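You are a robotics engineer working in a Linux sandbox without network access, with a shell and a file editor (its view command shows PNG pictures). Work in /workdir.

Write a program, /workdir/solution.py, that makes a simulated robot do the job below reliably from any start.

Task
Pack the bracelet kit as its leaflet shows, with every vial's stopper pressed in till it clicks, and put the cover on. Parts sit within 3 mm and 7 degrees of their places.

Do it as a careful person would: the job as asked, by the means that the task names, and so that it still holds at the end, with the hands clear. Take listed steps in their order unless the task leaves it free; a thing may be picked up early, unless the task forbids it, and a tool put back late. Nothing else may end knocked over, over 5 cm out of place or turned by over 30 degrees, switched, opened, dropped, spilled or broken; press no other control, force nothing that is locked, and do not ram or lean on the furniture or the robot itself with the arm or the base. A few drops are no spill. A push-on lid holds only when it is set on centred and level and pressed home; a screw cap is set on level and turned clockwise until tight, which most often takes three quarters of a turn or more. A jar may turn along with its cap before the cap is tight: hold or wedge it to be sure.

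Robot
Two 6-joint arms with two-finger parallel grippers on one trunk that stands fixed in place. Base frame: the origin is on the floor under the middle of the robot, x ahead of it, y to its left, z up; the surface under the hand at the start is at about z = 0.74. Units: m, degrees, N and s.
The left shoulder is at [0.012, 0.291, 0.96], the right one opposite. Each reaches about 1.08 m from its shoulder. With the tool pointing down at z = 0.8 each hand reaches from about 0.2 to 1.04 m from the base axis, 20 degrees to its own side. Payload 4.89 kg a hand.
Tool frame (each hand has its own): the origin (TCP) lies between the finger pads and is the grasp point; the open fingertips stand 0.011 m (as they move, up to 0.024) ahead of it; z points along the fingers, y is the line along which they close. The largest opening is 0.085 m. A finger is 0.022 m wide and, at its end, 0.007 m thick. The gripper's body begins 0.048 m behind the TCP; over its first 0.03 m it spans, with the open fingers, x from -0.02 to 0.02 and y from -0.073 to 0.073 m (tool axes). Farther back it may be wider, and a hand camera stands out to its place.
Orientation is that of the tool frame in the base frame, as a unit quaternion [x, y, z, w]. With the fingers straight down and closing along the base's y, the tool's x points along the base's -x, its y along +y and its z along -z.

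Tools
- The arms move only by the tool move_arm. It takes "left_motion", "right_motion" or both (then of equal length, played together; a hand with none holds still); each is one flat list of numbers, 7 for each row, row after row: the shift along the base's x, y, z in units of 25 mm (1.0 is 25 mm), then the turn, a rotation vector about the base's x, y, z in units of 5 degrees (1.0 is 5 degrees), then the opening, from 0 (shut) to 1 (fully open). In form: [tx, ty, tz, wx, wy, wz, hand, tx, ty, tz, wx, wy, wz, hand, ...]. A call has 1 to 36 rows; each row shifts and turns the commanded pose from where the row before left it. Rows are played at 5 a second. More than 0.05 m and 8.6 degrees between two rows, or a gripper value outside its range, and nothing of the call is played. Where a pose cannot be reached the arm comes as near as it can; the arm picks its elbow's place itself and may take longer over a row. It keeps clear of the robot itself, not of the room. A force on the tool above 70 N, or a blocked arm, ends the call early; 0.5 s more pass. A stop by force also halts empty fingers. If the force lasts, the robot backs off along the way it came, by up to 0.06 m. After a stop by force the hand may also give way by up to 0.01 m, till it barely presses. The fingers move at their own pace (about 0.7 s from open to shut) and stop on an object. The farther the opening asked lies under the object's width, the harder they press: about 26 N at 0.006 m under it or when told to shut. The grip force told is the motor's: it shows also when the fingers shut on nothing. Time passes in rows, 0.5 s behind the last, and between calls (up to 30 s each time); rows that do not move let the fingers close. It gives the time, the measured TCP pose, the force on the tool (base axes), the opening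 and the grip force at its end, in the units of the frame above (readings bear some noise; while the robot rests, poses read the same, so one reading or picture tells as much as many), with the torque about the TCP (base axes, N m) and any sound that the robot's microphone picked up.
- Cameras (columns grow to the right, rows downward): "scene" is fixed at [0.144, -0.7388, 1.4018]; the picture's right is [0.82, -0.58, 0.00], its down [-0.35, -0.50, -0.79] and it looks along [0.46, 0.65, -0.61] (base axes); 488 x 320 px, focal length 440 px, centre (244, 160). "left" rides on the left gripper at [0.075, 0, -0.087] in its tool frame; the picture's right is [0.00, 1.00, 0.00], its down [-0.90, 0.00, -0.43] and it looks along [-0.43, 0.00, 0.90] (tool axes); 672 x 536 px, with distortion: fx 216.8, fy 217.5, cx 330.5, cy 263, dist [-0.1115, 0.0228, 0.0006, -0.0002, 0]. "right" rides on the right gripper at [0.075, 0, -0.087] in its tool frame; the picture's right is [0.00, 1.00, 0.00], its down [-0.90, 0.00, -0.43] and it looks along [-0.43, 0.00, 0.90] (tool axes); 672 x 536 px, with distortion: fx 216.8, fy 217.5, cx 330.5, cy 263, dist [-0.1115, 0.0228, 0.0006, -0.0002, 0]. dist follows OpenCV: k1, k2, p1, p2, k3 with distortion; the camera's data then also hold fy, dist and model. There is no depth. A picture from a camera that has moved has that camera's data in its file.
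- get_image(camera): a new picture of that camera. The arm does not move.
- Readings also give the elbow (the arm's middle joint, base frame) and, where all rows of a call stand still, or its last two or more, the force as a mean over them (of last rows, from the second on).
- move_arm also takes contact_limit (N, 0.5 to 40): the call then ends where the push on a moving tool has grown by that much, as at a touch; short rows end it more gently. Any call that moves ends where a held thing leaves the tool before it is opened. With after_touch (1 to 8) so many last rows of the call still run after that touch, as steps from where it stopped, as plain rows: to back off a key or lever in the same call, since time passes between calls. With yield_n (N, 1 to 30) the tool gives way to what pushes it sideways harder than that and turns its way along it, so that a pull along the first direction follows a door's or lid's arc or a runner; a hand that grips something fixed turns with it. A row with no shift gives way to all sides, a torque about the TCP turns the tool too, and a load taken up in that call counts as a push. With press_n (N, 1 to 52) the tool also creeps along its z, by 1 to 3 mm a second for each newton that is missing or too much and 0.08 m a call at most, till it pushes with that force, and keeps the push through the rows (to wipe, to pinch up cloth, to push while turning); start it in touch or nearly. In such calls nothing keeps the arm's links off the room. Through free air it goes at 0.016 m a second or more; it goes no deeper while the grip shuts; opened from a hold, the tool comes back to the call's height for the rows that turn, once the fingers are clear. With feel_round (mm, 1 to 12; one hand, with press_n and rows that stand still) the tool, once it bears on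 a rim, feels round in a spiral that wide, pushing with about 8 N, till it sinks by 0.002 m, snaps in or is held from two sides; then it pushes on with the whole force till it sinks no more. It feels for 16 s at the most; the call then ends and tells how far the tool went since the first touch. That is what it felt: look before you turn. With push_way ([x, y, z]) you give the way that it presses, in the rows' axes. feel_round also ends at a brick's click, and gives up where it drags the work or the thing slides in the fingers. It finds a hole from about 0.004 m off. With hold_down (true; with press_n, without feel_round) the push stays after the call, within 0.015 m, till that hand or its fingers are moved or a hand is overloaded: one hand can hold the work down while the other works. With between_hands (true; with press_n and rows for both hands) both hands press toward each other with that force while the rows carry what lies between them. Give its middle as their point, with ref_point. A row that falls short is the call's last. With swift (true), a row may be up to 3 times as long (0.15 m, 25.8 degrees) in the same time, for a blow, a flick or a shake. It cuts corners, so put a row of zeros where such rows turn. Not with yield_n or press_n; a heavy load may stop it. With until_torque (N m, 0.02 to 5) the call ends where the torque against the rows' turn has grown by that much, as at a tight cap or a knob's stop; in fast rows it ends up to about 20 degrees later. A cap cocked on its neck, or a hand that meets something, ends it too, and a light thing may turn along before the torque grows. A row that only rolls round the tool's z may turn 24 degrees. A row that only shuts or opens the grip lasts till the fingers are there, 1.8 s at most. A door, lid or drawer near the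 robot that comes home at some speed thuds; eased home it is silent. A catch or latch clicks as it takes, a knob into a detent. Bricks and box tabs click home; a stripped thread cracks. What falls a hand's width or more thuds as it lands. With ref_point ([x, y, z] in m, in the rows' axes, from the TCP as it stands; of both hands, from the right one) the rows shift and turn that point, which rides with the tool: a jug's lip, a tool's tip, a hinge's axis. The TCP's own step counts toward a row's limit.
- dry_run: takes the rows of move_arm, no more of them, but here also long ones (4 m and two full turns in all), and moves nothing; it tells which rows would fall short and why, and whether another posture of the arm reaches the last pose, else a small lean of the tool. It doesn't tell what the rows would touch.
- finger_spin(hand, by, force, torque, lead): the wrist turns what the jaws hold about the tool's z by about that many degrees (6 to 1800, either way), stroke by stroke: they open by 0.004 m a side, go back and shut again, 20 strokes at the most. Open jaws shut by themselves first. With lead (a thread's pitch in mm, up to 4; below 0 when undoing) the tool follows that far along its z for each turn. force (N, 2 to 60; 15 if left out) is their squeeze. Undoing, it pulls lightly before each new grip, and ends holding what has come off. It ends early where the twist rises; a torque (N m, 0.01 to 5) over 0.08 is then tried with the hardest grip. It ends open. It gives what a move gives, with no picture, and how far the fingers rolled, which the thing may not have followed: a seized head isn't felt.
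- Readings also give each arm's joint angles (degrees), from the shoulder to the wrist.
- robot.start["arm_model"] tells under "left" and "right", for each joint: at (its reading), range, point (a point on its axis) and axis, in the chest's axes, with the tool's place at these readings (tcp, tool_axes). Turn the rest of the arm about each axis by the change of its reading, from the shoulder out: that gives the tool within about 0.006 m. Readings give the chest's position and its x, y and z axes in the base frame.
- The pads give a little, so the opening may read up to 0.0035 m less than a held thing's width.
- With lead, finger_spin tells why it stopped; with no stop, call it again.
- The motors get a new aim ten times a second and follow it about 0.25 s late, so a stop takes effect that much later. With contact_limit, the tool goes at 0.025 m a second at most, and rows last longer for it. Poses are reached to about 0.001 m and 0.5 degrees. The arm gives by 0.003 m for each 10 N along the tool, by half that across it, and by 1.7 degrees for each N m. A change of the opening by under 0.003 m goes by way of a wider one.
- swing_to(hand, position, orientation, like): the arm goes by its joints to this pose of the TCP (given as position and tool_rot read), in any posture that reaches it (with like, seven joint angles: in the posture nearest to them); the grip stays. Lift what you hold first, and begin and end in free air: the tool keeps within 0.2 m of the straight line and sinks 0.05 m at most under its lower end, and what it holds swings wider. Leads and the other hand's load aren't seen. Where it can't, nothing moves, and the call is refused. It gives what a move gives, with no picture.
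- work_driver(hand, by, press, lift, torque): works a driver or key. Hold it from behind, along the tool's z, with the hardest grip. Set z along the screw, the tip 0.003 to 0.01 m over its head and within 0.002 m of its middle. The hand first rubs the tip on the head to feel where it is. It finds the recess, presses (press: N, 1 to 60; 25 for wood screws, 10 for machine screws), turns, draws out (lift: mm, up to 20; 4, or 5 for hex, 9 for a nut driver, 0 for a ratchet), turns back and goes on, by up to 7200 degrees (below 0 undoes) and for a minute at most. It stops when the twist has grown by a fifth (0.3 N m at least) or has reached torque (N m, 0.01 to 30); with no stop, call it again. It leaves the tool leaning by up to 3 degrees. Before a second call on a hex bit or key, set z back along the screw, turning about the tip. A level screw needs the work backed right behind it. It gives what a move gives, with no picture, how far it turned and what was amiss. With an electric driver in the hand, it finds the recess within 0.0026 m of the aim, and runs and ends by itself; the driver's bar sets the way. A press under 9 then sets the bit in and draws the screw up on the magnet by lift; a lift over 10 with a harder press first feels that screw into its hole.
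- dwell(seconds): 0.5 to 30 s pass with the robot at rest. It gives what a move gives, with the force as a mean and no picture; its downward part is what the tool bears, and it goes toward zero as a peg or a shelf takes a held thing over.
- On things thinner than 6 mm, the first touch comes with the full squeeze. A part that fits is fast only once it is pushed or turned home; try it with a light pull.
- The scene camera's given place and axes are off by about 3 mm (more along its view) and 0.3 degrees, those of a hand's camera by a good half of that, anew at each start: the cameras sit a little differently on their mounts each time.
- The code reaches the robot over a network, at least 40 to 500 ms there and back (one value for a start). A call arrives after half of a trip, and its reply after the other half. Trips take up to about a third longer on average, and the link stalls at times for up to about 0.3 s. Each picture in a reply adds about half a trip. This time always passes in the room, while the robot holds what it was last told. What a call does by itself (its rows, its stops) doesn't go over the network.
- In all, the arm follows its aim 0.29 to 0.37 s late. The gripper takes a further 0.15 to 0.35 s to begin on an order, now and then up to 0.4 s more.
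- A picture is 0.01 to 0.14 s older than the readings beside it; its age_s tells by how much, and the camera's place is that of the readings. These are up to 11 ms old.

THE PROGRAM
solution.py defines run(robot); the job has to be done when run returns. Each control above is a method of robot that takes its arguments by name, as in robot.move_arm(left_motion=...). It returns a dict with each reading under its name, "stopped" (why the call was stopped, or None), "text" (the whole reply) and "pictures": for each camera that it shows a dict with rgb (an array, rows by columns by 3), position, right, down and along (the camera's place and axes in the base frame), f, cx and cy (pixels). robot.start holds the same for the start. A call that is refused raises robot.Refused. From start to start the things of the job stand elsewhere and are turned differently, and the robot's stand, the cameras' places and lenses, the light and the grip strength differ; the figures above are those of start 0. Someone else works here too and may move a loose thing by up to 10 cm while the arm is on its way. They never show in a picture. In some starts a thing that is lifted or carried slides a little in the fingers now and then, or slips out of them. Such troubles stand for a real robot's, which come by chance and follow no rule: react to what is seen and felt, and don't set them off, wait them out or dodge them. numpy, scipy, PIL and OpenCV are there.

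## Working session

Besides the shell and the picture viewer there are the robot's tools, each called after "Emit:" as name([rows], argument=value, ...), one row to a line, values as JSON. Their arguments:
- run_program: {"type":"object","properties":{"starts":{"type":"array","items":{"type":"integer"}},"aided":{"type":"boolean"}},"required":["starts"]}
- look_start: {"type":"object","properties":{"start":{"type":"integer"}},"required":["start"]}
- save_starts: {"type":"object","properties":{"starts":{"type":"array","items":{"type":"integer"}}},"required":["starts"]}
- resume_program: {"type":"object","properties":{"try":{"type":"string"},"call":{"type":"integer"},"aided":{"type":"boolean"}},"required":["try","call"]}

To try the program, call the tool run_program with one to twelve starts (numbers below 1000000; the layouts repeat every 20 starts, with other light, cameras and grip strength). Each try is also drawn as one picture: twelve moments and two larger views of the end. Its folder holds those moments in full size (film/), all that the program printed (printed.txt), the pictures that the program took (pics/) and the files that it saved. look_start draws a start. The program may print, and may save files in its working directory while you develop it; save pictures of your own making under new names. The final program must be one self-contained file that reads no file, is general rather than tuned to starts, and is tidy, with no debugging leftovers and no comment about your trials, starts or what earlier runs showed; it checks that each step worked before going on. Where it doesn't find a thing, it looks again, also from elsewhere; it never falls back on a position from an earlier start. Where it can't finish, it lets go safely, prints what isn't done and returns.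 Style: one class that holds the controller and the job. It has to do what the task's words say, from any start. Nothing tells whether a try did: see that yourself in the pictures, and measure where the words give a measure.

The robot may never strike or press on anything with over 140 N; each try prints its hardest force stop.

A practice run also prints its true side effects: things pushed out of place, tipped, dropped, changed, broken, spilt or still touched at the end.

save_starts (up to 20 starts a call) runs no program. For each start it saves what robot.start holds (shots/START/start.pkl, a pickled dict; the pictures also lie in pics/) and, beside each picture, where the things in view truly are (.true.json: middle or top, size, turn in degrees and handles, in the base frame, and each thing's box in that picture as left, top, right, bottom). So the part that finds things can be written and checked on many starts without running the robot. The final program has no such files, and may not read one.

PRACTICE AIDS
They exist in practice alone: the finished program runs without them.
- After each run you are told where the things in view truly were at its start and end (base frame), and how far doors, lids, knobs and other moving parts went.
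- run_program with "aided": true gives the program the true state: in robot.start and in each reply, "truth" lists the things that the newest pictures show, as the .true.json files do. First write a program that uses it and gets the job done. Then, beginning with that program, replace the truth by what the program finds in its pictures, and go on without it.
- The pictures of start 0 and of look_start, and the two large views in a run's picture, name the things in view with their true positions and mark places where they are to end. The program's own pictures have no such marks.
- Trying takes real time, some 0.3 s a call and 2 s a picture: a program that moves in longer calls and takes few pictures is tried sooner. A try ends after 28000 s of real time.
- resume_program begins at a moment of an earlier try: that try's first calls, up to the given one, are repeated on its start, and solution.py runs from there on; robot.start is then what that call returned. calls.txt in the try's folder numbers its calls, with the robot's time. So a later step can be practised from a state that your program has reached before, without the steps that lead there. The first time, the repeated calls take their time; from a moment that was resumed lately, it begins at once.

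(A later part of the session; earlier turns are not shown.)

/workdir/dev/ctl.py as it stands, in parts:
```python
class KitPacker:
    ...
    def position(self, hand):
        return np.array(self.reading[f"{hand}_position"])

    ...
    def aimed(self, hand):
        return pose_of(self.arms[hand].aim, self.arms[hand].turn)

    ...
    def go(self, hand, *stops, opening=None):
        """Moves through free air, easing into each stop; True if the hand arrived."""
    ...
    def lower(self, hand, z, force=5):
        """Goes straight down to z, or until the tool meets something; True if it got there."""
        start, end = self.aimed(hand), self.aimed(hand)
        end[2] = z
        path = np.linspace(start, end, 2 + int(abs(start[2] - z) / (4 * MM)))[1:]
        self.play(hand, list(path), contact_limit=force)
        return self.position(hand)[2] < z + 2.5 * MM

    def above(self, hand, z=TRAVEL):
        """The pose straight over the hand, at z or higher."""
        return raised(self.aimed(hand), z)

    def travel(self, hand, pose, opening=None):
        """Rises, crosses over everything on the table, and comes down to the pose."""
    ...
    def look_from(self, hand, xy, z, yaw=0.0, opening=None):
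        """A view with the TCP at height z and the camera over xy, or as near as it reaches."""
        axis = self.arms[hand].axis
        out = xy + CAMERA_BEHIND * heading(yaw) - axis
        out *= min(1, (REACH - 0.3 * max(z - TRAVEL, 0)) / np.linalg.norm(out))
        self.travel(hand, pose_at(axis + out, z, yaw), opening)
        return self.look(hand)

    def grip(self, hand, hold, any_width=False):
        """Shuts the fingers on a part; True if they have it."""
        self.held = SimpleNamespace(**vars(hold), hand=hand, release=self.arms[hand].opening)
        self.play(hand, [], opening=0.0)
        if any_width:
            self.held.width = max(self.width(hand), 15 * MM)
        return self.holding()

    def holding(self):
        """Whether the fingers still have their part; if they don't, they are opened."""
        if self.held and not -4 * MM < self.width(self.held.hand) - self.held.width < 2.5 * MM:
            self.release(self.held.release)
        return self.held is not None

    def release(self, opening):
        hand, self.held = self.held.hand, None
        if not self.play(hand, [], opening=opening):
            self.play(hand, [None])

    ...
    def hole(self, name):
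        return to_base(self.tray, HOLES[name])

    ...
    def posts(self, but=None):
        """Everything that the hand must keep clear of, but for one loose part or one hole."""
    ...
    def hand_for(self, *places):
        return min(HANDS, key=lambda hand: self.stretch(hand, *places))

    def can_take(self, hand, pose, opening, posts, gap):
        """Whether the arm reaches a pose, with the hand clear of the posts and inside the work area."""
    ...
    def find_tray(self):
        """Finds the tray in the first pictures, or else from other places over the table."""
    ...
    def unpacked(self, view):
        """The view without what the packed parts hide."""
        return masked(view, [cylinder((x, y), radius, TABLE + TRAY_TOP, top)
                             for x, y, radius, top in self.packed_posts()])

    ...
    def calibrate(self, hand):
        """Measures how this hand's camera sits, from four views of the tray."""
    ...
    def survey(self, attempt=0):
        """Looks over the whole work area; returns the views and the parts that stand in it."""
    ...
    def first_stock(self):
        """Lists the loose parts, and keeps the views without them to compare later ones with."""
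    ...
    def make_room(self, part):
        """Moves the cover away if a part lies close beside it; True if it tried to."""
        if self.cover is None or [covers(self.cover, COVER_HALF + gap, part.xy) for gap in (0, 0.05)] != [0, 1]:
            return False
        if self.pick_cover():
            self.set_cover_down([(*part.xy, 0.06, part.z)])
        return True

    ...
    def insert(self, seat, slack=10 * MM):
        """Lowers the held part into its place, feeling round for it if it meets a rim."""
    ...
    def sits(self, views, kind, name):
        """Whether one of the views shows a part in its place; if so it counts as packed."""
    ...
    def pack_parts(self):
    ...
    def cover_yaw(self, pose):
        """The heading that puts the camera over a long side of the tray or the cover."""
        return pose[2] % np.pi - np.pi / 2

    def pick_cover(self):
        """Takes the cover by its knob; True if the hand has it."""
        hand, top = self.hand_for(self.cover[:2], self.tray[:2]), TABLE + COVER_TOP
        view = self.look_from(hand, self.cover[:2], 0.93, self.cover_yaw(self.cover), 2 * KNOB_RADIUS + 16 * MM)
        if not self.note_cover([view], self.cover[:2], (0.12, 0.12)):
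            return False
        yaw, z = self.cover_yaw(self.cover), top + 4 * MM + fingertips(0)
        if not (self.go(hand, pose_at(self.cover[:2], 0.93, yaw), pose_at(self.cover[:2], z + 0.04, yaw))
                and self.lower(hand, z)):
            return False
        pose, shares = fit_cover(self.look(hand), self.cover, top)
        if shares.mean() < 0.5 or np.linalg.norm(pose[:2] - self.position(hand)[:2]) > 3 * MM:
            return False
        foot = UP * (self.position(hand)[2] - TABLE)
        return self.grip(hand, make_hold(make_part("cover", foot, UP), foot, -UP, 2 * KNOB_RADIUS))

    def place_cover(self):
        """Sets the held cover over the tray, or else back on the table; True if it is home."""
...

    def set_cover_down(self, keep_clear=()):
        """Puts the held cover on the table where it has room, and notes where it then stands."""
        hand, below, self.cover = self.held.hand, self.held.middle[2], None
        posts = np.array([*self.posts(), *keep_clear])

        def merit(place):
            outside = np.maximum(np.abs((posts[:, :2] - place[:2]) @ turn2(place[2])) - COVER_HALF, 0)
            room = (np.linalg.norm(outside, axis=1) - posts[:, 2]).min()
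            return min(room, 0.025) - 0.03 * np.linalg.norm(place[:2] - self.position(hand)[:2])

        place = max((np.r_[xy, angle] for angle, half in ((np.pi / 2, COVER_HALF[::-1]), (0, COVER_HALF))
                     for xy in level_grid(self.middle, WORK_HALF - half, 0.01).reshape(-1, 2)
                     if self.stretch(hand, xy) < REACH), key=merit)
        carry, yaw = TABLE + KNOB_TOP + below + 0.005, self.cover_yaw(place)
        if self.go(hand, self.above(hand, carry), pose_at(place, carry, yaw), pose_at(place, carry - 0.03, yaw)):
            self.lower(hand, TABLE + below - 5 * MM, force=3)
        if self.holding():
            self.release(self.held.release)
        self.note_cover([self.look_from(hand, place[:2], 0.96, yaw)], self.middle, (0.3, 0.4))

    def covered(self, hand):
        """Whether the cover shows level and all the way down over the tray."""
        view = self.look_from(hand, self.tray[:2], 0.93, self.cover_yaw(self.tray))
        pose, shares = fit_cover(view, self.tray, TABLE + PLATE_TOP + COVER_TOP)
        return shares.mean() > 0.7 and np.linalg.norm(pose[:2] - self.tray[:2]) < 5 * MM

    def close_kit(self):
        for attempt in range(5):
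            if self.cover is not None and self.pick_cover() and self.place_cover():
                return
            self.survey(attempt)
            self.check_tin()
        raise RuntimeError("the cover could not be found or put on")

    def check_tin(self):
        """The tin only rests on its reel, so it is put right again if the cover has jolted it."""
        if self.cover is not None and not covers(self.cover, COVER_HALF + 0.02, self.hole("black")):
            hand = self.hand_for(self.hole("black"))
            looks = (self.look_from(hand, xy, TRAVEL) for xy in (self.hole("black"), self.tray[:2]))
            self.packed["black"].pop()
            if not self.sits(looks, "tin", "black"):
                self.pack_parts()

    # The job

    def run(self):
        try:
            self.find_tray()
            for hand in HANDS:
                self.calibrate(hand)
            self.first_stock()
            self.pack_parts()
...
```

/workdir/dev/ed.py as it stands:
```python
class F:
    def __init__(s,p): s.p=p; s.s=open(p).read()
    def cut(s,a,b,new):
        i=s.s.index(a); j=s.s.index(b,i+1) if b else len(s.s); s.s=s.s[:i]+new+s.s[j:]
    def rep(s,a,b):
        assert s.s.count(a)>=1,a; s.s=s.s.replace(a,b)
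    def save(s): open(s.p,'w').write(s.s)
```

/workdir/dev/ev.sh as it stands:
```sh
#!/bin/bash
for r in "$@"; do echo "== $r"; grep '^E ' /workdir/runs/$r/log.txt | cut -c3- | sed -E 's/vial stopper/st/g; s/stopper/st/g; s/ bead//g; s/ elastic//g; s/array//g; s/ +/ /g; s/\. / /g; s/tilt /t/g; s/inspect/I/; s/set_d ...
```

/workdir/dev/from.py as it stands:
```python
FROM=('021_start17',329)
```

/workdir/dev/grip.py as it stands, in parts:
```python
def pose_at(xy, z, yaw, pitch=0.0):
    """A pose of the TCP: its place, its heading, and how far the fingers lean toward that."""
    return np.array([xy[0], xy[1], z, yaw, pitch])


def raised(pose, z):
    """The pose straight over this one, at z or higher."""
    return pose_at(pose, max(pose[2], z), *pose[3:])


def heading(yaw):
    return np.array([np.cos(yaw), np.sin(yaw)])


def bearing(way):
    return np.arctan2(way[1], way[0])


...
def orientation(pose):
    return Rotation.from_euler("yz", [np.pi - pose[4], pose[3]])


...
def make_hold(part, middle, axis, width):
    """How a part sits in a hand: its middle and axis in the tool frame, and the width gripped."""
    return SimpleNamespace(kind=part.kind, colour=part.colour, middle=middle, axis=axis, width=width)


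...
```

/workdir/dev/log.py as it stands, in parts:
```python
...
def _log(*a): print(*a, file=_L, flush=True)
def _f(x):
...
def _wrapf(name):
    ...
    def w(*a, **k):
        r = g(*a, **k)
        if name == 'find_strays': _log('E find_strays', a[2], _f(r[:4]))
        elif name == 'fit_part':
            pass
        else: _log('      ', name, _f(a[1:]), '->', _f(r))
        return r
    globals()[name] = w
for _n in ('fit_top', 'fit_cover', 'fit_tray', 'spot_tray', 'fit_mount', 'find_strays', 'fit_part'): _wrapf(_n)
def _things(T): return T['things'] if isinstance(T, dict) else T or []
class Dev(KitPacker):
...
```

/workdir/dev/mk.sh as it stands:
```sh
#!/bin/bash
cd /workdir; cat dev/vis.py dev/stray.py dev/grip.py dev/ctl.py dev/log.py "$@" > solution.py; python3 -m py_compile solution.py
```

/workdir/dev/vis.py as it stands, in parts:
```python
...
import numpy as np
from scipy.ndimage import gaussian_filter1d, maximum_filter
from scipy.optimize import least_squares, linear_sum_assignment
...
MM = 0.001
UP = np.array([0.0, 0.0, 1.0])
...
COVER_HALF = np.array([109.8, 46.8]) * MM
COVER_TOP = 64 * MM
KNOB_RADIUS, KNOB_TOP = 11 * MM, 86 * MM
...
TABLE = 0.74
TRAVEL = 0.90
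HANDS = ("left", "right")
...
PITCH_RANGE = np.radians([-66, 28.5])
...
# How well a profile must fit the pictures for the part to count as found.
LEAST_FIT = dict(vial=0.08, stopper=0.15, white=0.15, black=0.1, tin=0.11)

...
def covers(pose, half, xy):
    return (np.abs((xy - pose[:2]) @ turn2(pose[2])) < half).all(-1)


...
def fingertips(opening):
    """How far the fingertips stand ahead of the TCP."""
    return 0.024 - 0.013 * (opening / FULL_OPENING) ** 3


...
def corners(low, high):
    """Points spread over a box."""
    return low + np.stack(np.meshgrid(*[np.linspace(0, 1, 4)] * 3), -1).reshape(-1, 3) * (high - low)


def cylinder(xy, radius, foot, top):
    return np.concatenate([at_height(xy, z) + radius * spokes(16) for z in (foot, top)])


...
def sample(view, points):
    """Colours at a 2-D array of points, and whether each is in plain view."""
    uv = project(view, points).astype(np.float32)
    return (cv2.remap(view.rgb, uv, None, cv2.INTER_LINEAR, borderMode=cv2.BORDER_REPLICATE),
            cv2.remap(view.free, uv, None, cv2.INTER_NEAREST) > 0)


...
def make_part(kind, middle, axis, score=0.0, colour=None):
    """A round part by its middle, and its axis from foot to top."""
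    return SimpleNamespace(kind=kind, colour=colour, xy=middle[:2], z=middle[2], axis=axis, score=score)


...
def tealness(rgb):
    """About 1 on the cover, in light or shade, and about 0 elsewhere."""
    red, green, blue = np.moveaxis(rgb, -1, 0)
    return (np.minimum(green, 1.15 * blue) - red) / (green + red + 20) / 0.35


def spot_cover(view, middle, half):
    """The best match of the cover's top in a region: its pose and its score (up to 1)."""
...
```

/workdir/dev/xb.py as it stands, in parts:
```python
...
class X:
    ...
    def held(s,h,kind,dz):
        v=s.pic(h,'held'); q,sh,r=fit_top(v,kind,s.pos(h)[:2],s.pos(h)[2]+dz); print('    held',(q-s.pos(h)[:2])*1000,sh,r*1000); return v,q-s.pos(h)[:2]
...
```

Emit:
run_program(starts=[16], aided=true)

```text
start 16: the program ran to its end; ended at 982 s after 302 calls; force stops 0; side effects: none; picture: runs/023_start16/film.png
truly, at the start (base frame, m): kit tray middle [0.675, 0.09, 0.75], turned -90.0 degrees; red bead vial middle [0.739, -0.155, 0.763], turned -156.0 degrees; orange bead vial middle [0.537, 0.005, 0.763], turned -82.0 degrees; yellow bead vial middle [0.532, -0.084, 0.763], turned 98.0 degrees; green bead vial middle [0.818, 0.325, 0.763], turned 65.0 degrees; teal bead vial middle [0.754, 0.279, 0.763], turned 63.0 degrees; blue bead vial middle [0.538, -0.143, 0.763], turned -161.0 degrees; purple bead vial middle [0.665, 0.258, 0.763], turned -137.0 degrees; pink bead vial middle [0.725, -0.07, 0.763], turned -46.0 degrees; black elastic reel middle [0.794, -0.116, 0.755], turned -129.0 degrees; white elastic reel middle [0.678, 0.338, 0.755], turned -11.0 degrees; clasp tin middle [0.837, 0.254, 0.748], turned -150.0 degrees; kit cover middle [0.816, 0.106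, 0.783], turned -90.0 degrees; vial stopper middle [0.535, 0.135, 0.748], turned 69.0 degrees; vial stopper middle [0.581, 0.156, 0.748], turned 67.0 degrees; vial stopper middle [0.587, 0.23, 0.748], turned -122.0 degrees
truly, at the end (base frame, m): kit tray middle [0.675, 0.09, 0.75], turned -90.0 degrees; red bead vial middle [0.739, -0.155, 0.763], turned -156.0 degrees; orange bead vial middle [0.537, 0.005, 0.763], turned -82.0 degrees; yellow bead vial middle [0.532, -0.084, 0.763], turned 98.0 degrees; green bead vial middle [0.818, 0.325, 0.763], turned 65.0 degrees; teal bead vial middle [0.754, 0.279, 0.763], turned 63.0 degrees; blue bead vial middle [0.538, -0.143, 0.763], turned -161.0 degrees; purple bead vial middle [0.665, 0.258, 0.763], turned -137.0 degrees; pink bead vial middle [0.725, -0.07, 0.763], turned -46.0 degrees; black elastic reel middle [0.794, -0.116, 0.755], turned -129.0 degrees; white elastic reel middle [0.678, 0.338, 0.755], turned -11.0 degrees; clasp tin middle [0.522, 0.271, 0.748], turned -93.0 degrees; kit cover middle [0.814, 0.04, 0.783], turned -90.0 degrees; vial stopper middle [0.524, 0.21, 0.748], turned -88.0 degrees; vial stopper middle [0.581, 0.156, 0.748], turned 67.0 degrees; vial stopper middle [0.587, 0.23, 0.748], turned -122.0 degrees
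```

```bash
cd /workdir; W=140 dev/ev.sh $(ls runs | tail -1) | head -50; tail -3 runs/$(ls runs | tail -1)/log.txt | cut -c1-200
```

```text
== 023_start16

survey #35 20 new [] ODD 
I #46  st 536 135 747.5 t0/0 s0.49 TRUE st [535 135 748] t0 | T [ 0. 28] 'w' 0.0222 | D 523 195 751.0 t90/64
I #67  st 522 194 750.5 t93/-116 s0.37 TRUE st [522 194 751] t90 | T [-116. 28] 'w' 0.0217 | D 523 210 748.5 t0/-14
I #89  st 524 209 748.2 t180/0 s0.29 TRUE None
SETUP done  st 524 209 748.2 t180/0 s0.29
survey #107 18 new [] ODD 
FS st  st 523 209 747.8 t180/0 s0.33 st 616 34 812.4 t174/127 s0.05 st 667 320 752.4 t61/51 s0.03 st 961 -305 753.7 t113/93 s0.02
I #119  st 524 209 749.1 t171/2 s0.30 TRUE None | T [-133. 28] 'w' 0.0221 | D 523 210 751.0 t90/156
I #141  st 522 210 751.0 t89/157 s0.32 TRUE st [523 210 751] t90 | T [-23. 28] 'w' 0.0215 | D 523 210 748.5 t0/120
I #161  st 524 210 747.9 t0/0 s0.47 TRUE st [524 210 748] t0
missing []
I #173  tin 837 254 747.8 t0/0 s0.23 TRUE clasp tin [837 254 748] t0 | T [-45. 28] 'w' 0.0287 | D 523 285 755.0 t90/104
I #194  tin 523 284 754.0 t90/-75 s0.19 TRUE clasp tin [522 284 755] t87 | T [-90. 28] 'w' 0.0315 | D 523 270 748.5 t0/-87
I #216  tin 525 272 747.5 t180/0 s0.14 TRUE clasp tin [525 273 748] t180
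SETUP done  tin 525 272 747.5 t180/0 s0.14
set_cover_down #228 [ 813.6 39.6 1569.2]
make_room #228 [ 813.6 39.6 1569.2]
survey #245 18 new [] ODD {'clasp tin [525 273 748] 180'}
FS tin  tin 524 272 747.5 t180/0 s0.21 tin 887 183 757.4 t111/-174 s0.14 tin 841 -91 756.3 t75/94 s0.09 tin 765 83 758.2 t120/-179 s0.05
I #257  tin 525 272 747.5 t180/0 s0.12 TRUE clasp tin [525 273 748] t180 | T [-0. 28] 'w' 0.0284 | D 523 285 755.0 t90/104
I #278  tin 526 285 754.0 t90/104 s0.17 TRUE clasp tin [526 285 754] t90 | T [-91. 28] 'w' 0.0291 | D 523 270 748.5 t0/-73
I #300  tin 522 270 747.5 t0/-180 s0.22 TRUE clasp tin [522 271 748] t0
missing []
end feels 0 calls 302 pics 85 t 982.0 cpu 66
    #302 t982 right [ 451.8 -519.  1052.2] err [1.8 1.  2.2] rot [-0.11 -0.11 -0.  ] yaw -0 pitch 0 F [0.1, -0.4, -0.5] M [0.01, 0.0, 0.0] w 0.0855  
  < go True
E end feels 0 calls 302 pics 85 t 982.0 cpu 66
```

```bash
cd /workdir; sed -i 's/black=0.1, tin=0.11/black=0.1, tin=0.09/' dev/vis.py; grep -m1 "seen" runs/023_start16/log.txt | sed 's/ tilt 0\/0//g' | rev | cut -c1-200 | rev; grep -n "> pick_cover\|> place_cover\|< grip" runs/021_start5/log.txt | tail -3; sed -n '296,315p' runs/021_start5/calls.txt | tr '\n' ';'
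cat > dev/covdrop.py <<'E'
# practice harness: lets go of the cover part-way to the tray, looks, and saves the views
def _run(s):
    s.at_work = set(HANDS); s.pick_cover(); hand, below = s.held.hand, s.held.middle[2]
    carry = TABLE + KNOB_TOP + below + 0.005; s.go(hand, s.above(hand, carry)); a = s.aimed(hand); yaw = s.cover_yaw(s.tray)
    b = pose_at(s.tray[:2] + FRAC[1] * heading(yaw), carry, yaw); s.go(hand, a + FRAC[0] * (b - a)); s.release(0.04); s.robot.dwell(seconds=1.5)
    s.survey(); T = {t['name']: t for L in _P[-8:] for t in _things(L['truth'])}
    _log('E DROP', FRAC, T['kit cover'], T.get('clasp tin', {}).get('centre'), T['kit tray']['centre'])
Dev.run = _run
E
printf "FROM=('021_start5',297)\nFRAC=(0.6,0.1)\n" > dev/from.py; dev/mk.sh dev/from.py dev/resume.py dev/covdrop.py
```

```text
1035:  > pick_cover () #297
1052:  < grip True
1054:  > place_cover () #304
296 651.5 s move_arm;297 651.6 s get_image;298 657.7 s move_arm;299 663.2 s move_arm;300 663.3 s get_image;301 666.3 s move_arm;302 669.2 s move_arm;303 669.2 s get_image;304 671.0 s move_arm;305 672.9 s move_arm;306 674.6 s move_arm;307 674.6 s get_image;308 677.4 s move_arm;309 681.0 s move_arm;310 699.5 s move_arm;311 701.6 s move_arm;312 704.3 s move_arm;313 705.6 s move_arm;314 705.7 s get_image;315 711.8 s move_arm;bash: rev: command not found
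bash: rev: command not found
```

```bash
cd /workdir && grep -m1 "seen" runs/023_start16/log.txt | sed 's/ tilt 0\/0//g' | tail -c 200; printf "FROM=('021_start5',296)\nFRAC=(0.6,0.1)\n" > dev/from.py; sed -i "s/    s.at_work = set(HANDS); s.pick_cover()/    s.packed['black'] = ['black', 'tin']; s.pick_cover()/" dev/covdrop.py; dev/mk.sh dev/from.py dev/resume.py dev/covdrop.py
```

```text
 s0.67>', '<red vial 738 -156 763.0 s0.63>', '<blue vial 538 -144 763.0 s0.62>', '<orange vial 536 5 763.0 s0.59>', '< tin 838 252 748.5 s0.57>', '< vial 989 -44 763.0 s0.30>'] [ 815.7  105.3 1573.7]
```

Emit:
resume_program(try="021_start5", call=296, aided=true)

```text
start 5: the program ran to its end; ended at 710 s after 31 calls; force stops 3, the hardest at 97 N; side effects: stopper knob1 tipped; stopper knob1 was pushed out of place; picture: runs/024_start5/film.png
truly, at the start (base frame, m): kit tray middle [0.53, -0.006, 0.75], turned -92.0 degrees; red bead vial middle [0.537, -0.299, 0.763], turned 146.0 degrees; orange bead vial middle [0.628, 0.158, 0.763], turned 154.0 degrees; yellow bead vial middle [0.606, -0.273, 0.763], turned 40.0 degrees; green bead vial middle [0.712, 0.216, 0.763], turned -85.0 degrees; teal bead vial middle [0.485, 0.18, 0.763], turned 62.0 degrees; blue bead vial middle [0.44, 0.131, 0.763], turned -97.0 degrees; purple bead vial middle [0.45, 0.067, 0.763], turned 168.0 degrees; pink bead vial middle [0.414, -0.158, 0.763], turned -172.0 degrees; black elastic reel middle [0.563, -0.224, 0.755], turned 0.0 degrees; white elastic reel middle [0.403, -0.018, 0.755], turned -163.0 degrees; clasp tin middle [0.69, 0.146, 0.748], turned 159.0 degrees; kit cover middle [0.67, -0.049, 0.783], turned -93.0 degrees; vial stopper middle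 [0.389, 0.224, 0.748], turned 106.0 degrees; vial stopper middle [0.354, -0.002, 0.748], turned -163.0 degrees; vial stopper middle [0.507, -0.17, 0.748], turned 127.0 degrees
truly, at the end (base frame, m): kit tray middle [0.531, -0.005, 0.75], turned -93.0 degrees; red bead vial middle [0.556, 0.078, 0.768], turned 146.0 degrees; orange bead vial middle [0.563, 0.039, 0.775], turned -145.0 degrees; yellow bead vial middle [0.552, 0.003, 0.768], turned -15.0 degrees; green bead vial middle [0.713, 0.213, 0.763], turned -86.0 degrees; teal bead vial middle [0.485, 0.18, 0.763], turned 62.0 degrees; blue bead vial middle [0.44, 0.131, 0.763], turned -97.0 degrees; purple bead vial middle [0.45, 0.067, 0.763], turned 168.0 degrees; pink bead vial middle [0.509, -0.033, 0.768], turned 141.0 degrees; black elastic reel middle [0.563, -0.224, 0.755], turned 0.0 degrees; white elastic reel middle [0.403, -0.018, 0.755], turned -163.0 degrees; clasp tin middle [0.69, 0.146, 0.748], turned 159.0 degrees; kit cover middle [0.65, -0.024, 0.783], turned -92.0 degrees; vial stopper middle [0.389, 0.224, 0.748], turned 106.0 degrees; vial stopper middle [0.354, -0.002, 0.748], turned -163.0 degrees; vial stopper middle [0.507, -0.17, 0.748], turned 127.0 degrees
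```

```bash
cd /workdir; r=$(ls runs | tail -1); grep "^E" runs/$r/log.txt | cut -c1-600; tail -3 runs/$r/log.txt | cut -c1-200
```

```text
E survey #31 14 new ['< white 403 -16 755.0 tilt 0/0 s0.88>', '< vial 439 132 763.0 tilt 0/0 s0.79>', '< vial 449 67 763.0 tilt 0/0 s0.79>', '< vial 485 181 763.0 tilt 0/0 s0.77>', '< stopper 505 -241 748.5 tilt 0/0 s0.76>', '< stopper 508 -169 748.5 tilt 0/0 s0.76>', '< stopper 383 101 748.5 tilt 0/0 s0.75>', '< stopper 389 224 748.5 tilt 0/0 s0.75>', '< stopper 370 -239 748.5 tilt 0/0 s0.73>', '< stopper 354 -1 748.5 tilt 0/0 s0.73>', '< stopper 358 -318 748.5 tilt 0/0 s0.72>', '< vial 711 214 763.0 tilt 0/0 s0.69>', '< black 564 -222 755.0 tilt 0/0 s0.68>', '< tin 690 148 748.5 tilt 0/0 s0.
E DROP (0.6, 0.1) {'name': 'kit cover', 'centre': [0.65, -0.024, 0.783], 'size': [0.22, 0.094, 0.086], 'yaw': -92.0, 'tilt': 0, 'foot_top_z': [0.74, 0.826]} [0.69, 0.146, 0.748] [0.531, -0.005, 0.75]
E end feels 0 calls 31 pics 10 t 710.3 cpu 6
E survey #31 14 new ['< white 403 -16 755.0 tilt 0/0 s0.88>', '< vial 439 132 763.0 tilt 0/0 s0.79>', '< vial 449 67 763.0 tilt 0/0 s0.79>', '< vial 485 181 763.0 tilt 0/0 s0.77>', '< stopper 505 -241
E DROP (0.6, 0.1) {'name': 'kit cover', 'centre': [0.65, -0.024, 0.783], 'size': [0.22, 0.094, 0.086], 'yaw': -92.0, 'tilt': 0, 'foot_top_z': [0.74, 0.826]} [0.69, 0.146, 0.748] [0.531, -0.005, 0.75]
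E end feels 0 calls 31 pics 10 t 710.3 cpu 6
```

```bash
cd /workdir; cat >> dev/stray.py <<'E'


def fit_fallen_cover(views, guess):
    """The cover however it lies near a level guess: its knob's foot, its turn and the fit (up to 1)."""
    walls = corners(np.r_[-COVER_HALF, -COVER_TOP], np.r_[COVER_HALF, 0])
    walls = walls[(np.abs(walls[:, :2]) > 0.9 * COVER_HALF).any(1)]
    knob = cylinder((0, 0), 8 * MM, 4 * MM, KNOB_TOP - COVER_TOP - 3 * MM)[::2]
    outlines = []
    for view in views:
        teal = tealness(view.rgb) > 0.35
        whole = binary_fill_holes(teal)
        maps = cv2.GaussianBlur(np.float32(np.dstack([whole, whole & ~teal])), (0, 0), 1.5)
        outlines.append(SimpleNamespace(**{**vars(view), "rgb": maps}))
    rng = np.random.default_rng(0)
    spread = np.array([0.02, 0.02, 0.025, 0.3, 0.15, 0.12])
    poses = np.r_[guess[:2], TABLE + COVER_TOP + 0.03, 0, 0, guess[2]] + rng.normal(size=(3000, 6)) * spread
    for step in range(25):
        axes = Rotation.from_euler("xyz", poses[:, 3:]).as_matrix().transpose(0, 2, 1)
        scores = 0
        for channel, (points, share) in enumerate(((walls, 0.7), (knob, 0.3))):
            samples = [sample(outline, poses[:, None, :3] + points @ axes) for outline in outlines]
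            scores += share * (sum((maps[..., channel] * seen).sum(1) for maps, seen in samples)
                               / (sum(seen.sum(1) for _, seen in samples) + 1))
        best = poses[np.argsort(-scores)[:30]]
        poses = np.r_[best, np.resize(best, (600, 6)) + rng.normal(size=(600, 6)) * spread * 0.5 * 0.87 ** step]
    return best[0, :3], Rotation.from_euler("xyz", best[0, 3:]), scores.max()
E
python3 - <<'E'
import sys; sys.path.insert(0,'dev')
from ed import F
f=F('dev/vis.py'); f.rep("import gaussian_filter1d,","import binary_fill_holes, gaussian_filter1d,"); f.save()
f=F('dev/ctl.py')
f.rep('''        foot = UP * (self.position(hand)[2] - TABLE)
        return self.grip(hand, make_hold(make_part("cover", foot, UP), foot, -UP, 2 * KNOB_RADIUS))
''','''        return self.grip_cover(hand, self.position(hand)[2] - TABLE)

    def grip_cover(self, hand, below):
        """Shuts the fingers on the knob of the cover, whose rim lies that far ahead of the TCP."""
        return self.grip(hand, make_hold(make_part("cover", below * UP, UP), below * UP, -UP, 2 * KNOB_RADIUS))

    def right_cover(self, views):
        """Takes a cover that has fallen onto other things by its knob, and stands it on the table."""
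        guess, _ = max((spot_cover(view, self.middle, (0.25, 0.35)) for view in views), key=lambda s: s[1])
        if guess is None:
            return
        views = [self.unpacked(view) for view in views]
        foot, turn, fit = fit_fallen_cover(views, guess)
        along, _, up = turn.as_matrix().T
        hand, ahead = self.hand_for(foot[:2], self.tray[:2]), 5 * MM + fingertips(0)
        ways = [(bearing(-side * up), side * np.arccos(up[2])) for side in (1, -1)]
        ways += [(self.cover_yaw(guess), 0.0)] * int(up[2] > 0.98)
        for yaw, pitch in sorted(ways, key=lambda way: abs(way[0]) + 9 * abs(way[1])):
            pose = np.r_[foot + ahead * up, yaw, pitch]
            if fit > 0.6 and pitch < PITCH_RANGE[1] and self.can_take(hand, pose, 0.05, self.posts(), 0):
                if self.travel(hand, raised(pose, pose[2] + 0.04), 0.05):
                    self.lower(hand, pose[2], force=3)
                    if self.grip_cover(hand, ahead + COVER_TOP):
                        self.go(hand, self.above(hand, pose[2] + 0.09))
                    if self.holding():
                        self.set_cover_down(bearing(orientation(pose).inv().apply(along) * (-1, 1, 0)))
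                return
''')
f.rep('''    def set_cover_down(self, keep_clear=()):
        """Puts the held cover on the table where it has room, and notes where it then stands."""''','''    def set_cover_down(self, askew=np.pi / 2, keep_clear=()):
        """Puts the held cover, whose length is askew to the hand's heading, where it has room."""''')
f.rep('''        carry, yaw = TABLE + KNOB_TOP + below + 0.005, self.cover_yaw(place)
        if self.go(hand, self.above(hand, carry), pose_at(place, carry, yaw), pose_at(place, carry - 0.03, yaw)):''','''        carry, yaw = TABLE + KNOB_TOP + below + 0.005, self.cover_yaw(place + (0, 0, np.pi / 2 - askew))
        if self.go(hand, self.above(hand, carry), pose_at(place, carry, yaw), pose_at(place, carry - 0.03, yaw)):''')
f.rep("self.set_cover_down([(*part.xy, 0.06, part.z)])","self.set_cover_down(keep_clear=[(*part.xy, 0.06, part.z)])")
f.cut("    def close_kit(self):","    # The job",'''    def close_kit(self):
        for attempt in range(7):
            if self.cover is not None and self.pick_cover() and self.place_cover():
                return
            views, _ = self.survey(attempt)
            if self.covered(self.hand_for(self.tray[:2])):
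                return
            if self.cover is None:
                self.right_cover(views)
            self.check_tin()
        raise RuntimeError("the cover could not be found or put on")

    def check_tin(self):
        """The tin only rests on its reel, so it is put right again if the cover has jolted it."""
        if self.cover is not None and not covers(self.cover, COVER_HALF + 0.02, self.hole("black")):
            hand = self.hand_for(self.hole("black"))
            looks = (self.look_from(hand, xy, TRAVEL) for xy in (self.hole("black"), self.tray[:2]))
            self.packed["black"].pop()
            if not self.sits(looks, "tin", "black"):
                self.pack_parts()

''')
f.save()
f=F('dev/log.py')
f.rep("        elif name == 'fit_part':","        elif name == 'fit_fallen_cover': _log('E fallen', _f(r[0] - 0.021 * r[1].apply(UP)), r[1].as_euler('xyz', degrees=True).round(), 'tilt %.0f fit %.2f' % (np.degrees(np.arccos(r[1].apply(UP)[2])), r[2]))\n        elif name == 'fit_part':")
f.rep("'find_strays', 'fit_part'): _wrapf","'find_strays', 'fit_part', 'fit_fallen_cover'): _wrapf")
f.save()
E
cat > dev/covdrop.py <<'E'
# practice harness: lets go of the cover part-way to the tray again and again, and lets the controller recover
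STEPS = [x for x in STEPS if x[0] != 'stopper']
def _run(s):
    s.cap = 620; s.find_tray()
    for h in HANDS: s.calibrate(h)
    s.first_stock(); s.pack_parts()
    for frac, beyond in ((0.45, 0), (0.7, 0), (0.9, 0), (1, 0.008), (0.3, 0), (1, -0.02), (0.6, 0), (0.8, 0)):
        if not s.pick_cover(): s.survey(); continue
        hand, below = s.held.hand, s.held.middle[2]
        carry = TABLE + KNOB_TOP + below + 0.005; s.go(hand, s.above(hand, carry)); a = s.aimed(hand); yaw = s.cover_yaw(s.tray)
        b = pose_at(s.tray[:2] + beyond * heading(yaw), carry, yaw); s.go(hand, a + frac * (b - a)); s.holding() and s.release(0.04); s.robot.dwell(seconds=1.5)
        for attempt in range(3):
            V, _ = s.survey(attempt); T = {t['name']: t for L in _P[-8:] for t in _things(L['truth'])}; c = T['kit cover']
            _log('E DROP', frac, beyond, c['centre'], c['yaw'], c['tilt'], 'tin', T.get('clasp tin', {}).get('centre'), 'noted', _f(s.cover))
            if s.cover is None: s.right_cover(V)
            if s.cover is not None: break
        else: break
        s.check_tin()
    s.close_kit()
Dev.run = _run
E
dev/mk.sh dev/covdrop.py
```

```text
(no output)
```

Emit:
run_program(starts=[5], aided=true)

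```text
start 5: the program ran to its end; ended at 1258 s after 536 calls; force stops 0; side effects: none; picture: runs/025_start5/film.png
truly, at the start (base frame, m): kit tray middle [0.53, -0.006, 0.75], turned -92.0 degrees; red bead vial middle [0.537, -0.299, 0.763], turned 146.0 degrees; orange bead vial middle [0.628, 0.158, 0.763], turned 154.0 degrees; yellow bead vial middle [0.606, -0.273, 0.763], turned 40.0 degrees; green bead vial middle [0.712, 0.216, 0.763], turned -85.0 degrees; teal bead vial middle [0.485, 0.18, 0.763], turned 62.0 degrees; blue bead vial middle [0.44, 0.131, 0.763], turned -97.0 degrees; purple bead vial middle [0.45, 0.067, 0.763], turned 168.0 degrees; pink bead vial middle [0.414, -0.158, 0.763], turned -172.0 degrees; black elastic reel middle [0.563, -0.224, 0.755], turned 0.0 degrees; white elastic reel middle [0.403, -0.018, 0.755], turned -163.0 degrees; clasp tin middle [0.69, 0.146, 0.748], turned 159.0 degrees; kit cover middle [0.67, -0.049, 0.783], turned -93.0 degrees; vial stopper middle [0.389, 0.224, 0.748], turned 106.0 degrees; vial stopper middle [0.354, -0.002, 0.748], turned -163.0 degrees; vial stopper middle [0.507, -0.17, 0.748], turned 127.0 degrees
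truly, at the end (base frame, m): kit tray middle [0.532, -0.003, 0.75], turned -93.0 degrees; red bead vial middle [0.558, 0.081, 0.768], turned 145.0 degrees; orange bead vial middle [0.556, 0.043, 0.768], turned -156.0 degrees; yellow bead vial middle [0.554, 0.005, 0.768], turned 89.0 degrees; green bead vial middle [0.552, -0.034, 0.768], turned -36.0 degrees; teal bead vial middle [0.516, 0.083, 0.768], turned 61.0 degrees; blue bead vial middle [0.513, 0.045, 0.768], turned -52.0 degrees; purple bead vial middle [0.512, 0.008, 0.768], turned -147.0 degrees; pink bead vial middle [0.509, -0.03, 0.768], turned -127.0 degrees; black elastic reel middle [0.55, -0.076, 0.76], turned 40.0 degrees; white elastic reel middle [0.507, -0.075, 0.76], turned -123.0 degrees; clasp tin middle [0.532, -0.079, 0.783], turned -150.0 degrees; kit cover middle [0.744, -0.047, 0.783], turned -87.0 degrees; vial stopper middle [0.389, 0.224, 0.748], turned 106.0 degrees; vial stopper middle [0.354, -0.002, 0.748], turned -163.0 degrees; vial stopper middle [0.507, -0.17, 0.748], turned 127.0 degrees
CRASH n.py", line 1730, in run
    try: d.run()
         ~~~~~^^
  File "solution.py", line 1752, in _run
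    s.close_kit()
    ~~~~~~~~~~~^^
  File "solution.py", line 1614, in close_kit
    raise RuntimeError("the cover could not be found or put on")
RuntimeError: the cover could not be found or put on
```

```bash
cd /workdir; r=$(ls runs | tail -1); W=130 dev/ev.sh $r | grep -v "^survey" | head -60; tail -4 runs/$r/log.txt | cut -c1-200
```

```text
== 025_start5

STOP #160 stopped in row 14 right hand: the held thing left the tool; the commanded pose is now the measured
FAIL #160 go 
FAIL #162 place white
I #192  white 410 -4 755.6 t0/0 s0.48 TRUE white reel [410 -5 755] t0
FAIL #216 pick right black 563 -223 755.0 t0/0 s0.68
I #245  black 576 -292 755.0 t0/0 s0.45 TRUE black reel [ 575 -293 755] t0
FAIL #276 sits tinblack
I #288  tin 550 -73 783.9 t4/34 s0.23 TRUE clasp tin [550 -74 783] t0
FAIL #288 refit_tray view
FAIL #288 sits tinblack | T [49. -0] 'w' 0.0296 | D 548 -170 748.5 t0/-152
I #308  tin 555 -166 748.7 t2/-169 s0.22 TRUE clasp tin [ 555 -167 748] t0
FAIL #324 sits tinblack
I #335  tin 549 -73 784.2 t2/117 s0.24 TRUE clasp tin [549 -74 783] t0
fell_home #335 [ 669.7 -26.4 1520.4]
DROP 0.45 0 [0.744 -0.047 0.783] -87.0 168 tin [0.532 -0.079 0.783] noted None
fallen [766.6 -41.1 797.3] [ 36 -24 102] t42 fit 0.65
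DROP 0.45 0 [0.744 -0.047 0.783] -87.0 168 tin [0.532 -0.079 0.783] noted None
fallen [780.3 -47.1 800.4] [ 13 -33 107] t35 fit 0.66
DROP 0.45 0 [0.744 -0.047 0.783] -87.0 168 tin [0.532 -0.079 0.783] noted None
fallen [801.5 -53.1 792 ] [ 30 -23 126] t37 fit 0.69
fallen [815.3 -54.3 744.9] [35 36 41] t48 fit 0.67
fallen [779.6 -53.6 787.1] [ 11 -45 122] t46 fit 0.67
fallen [805.4 -54.4 785.8] [ 29 -24 128] t37 fit 0.69
fallen [783.8 -43.6 802.9] [ 52 -30 112] t58 fit 0.67
fallen [774.4 -31.1 786.4] [ 40 -33 115] t50 fit 0.68
fallen [776.7 -34.3 780.3] [ 55 -24 98] t59 fit 0.66
fallen [777.2 -46.5 757 ] [-38 -40 121] t52 fit 0.67
end feels 6 calls 536 pics 199 t 1258.1 cpu 131
    raise RuntimeError("the cover could not be found or put on")
RuntimeError: the cover could not be found or put on

E end feels 6 calls 536 pics 199 t 1258.1 cpu 131
```

```bash
cd /workdir; wc -l dev/vis.py dev/stray.py dev/grip.py dev/ctl.py; cat dev/mk.sh
```

```text
  538 dev/vis.py
  222 dev/stray.py
  129 dev/grip.py
  761 dev/ctl.py
 1650 total
#!/bin/bash
cd /workdir; cat dev/vis.py dev/stray.py dev/grip.py dev/ctl.py dev/log.py "$@" > solution.py; python3 -m py_compile solution.py
```

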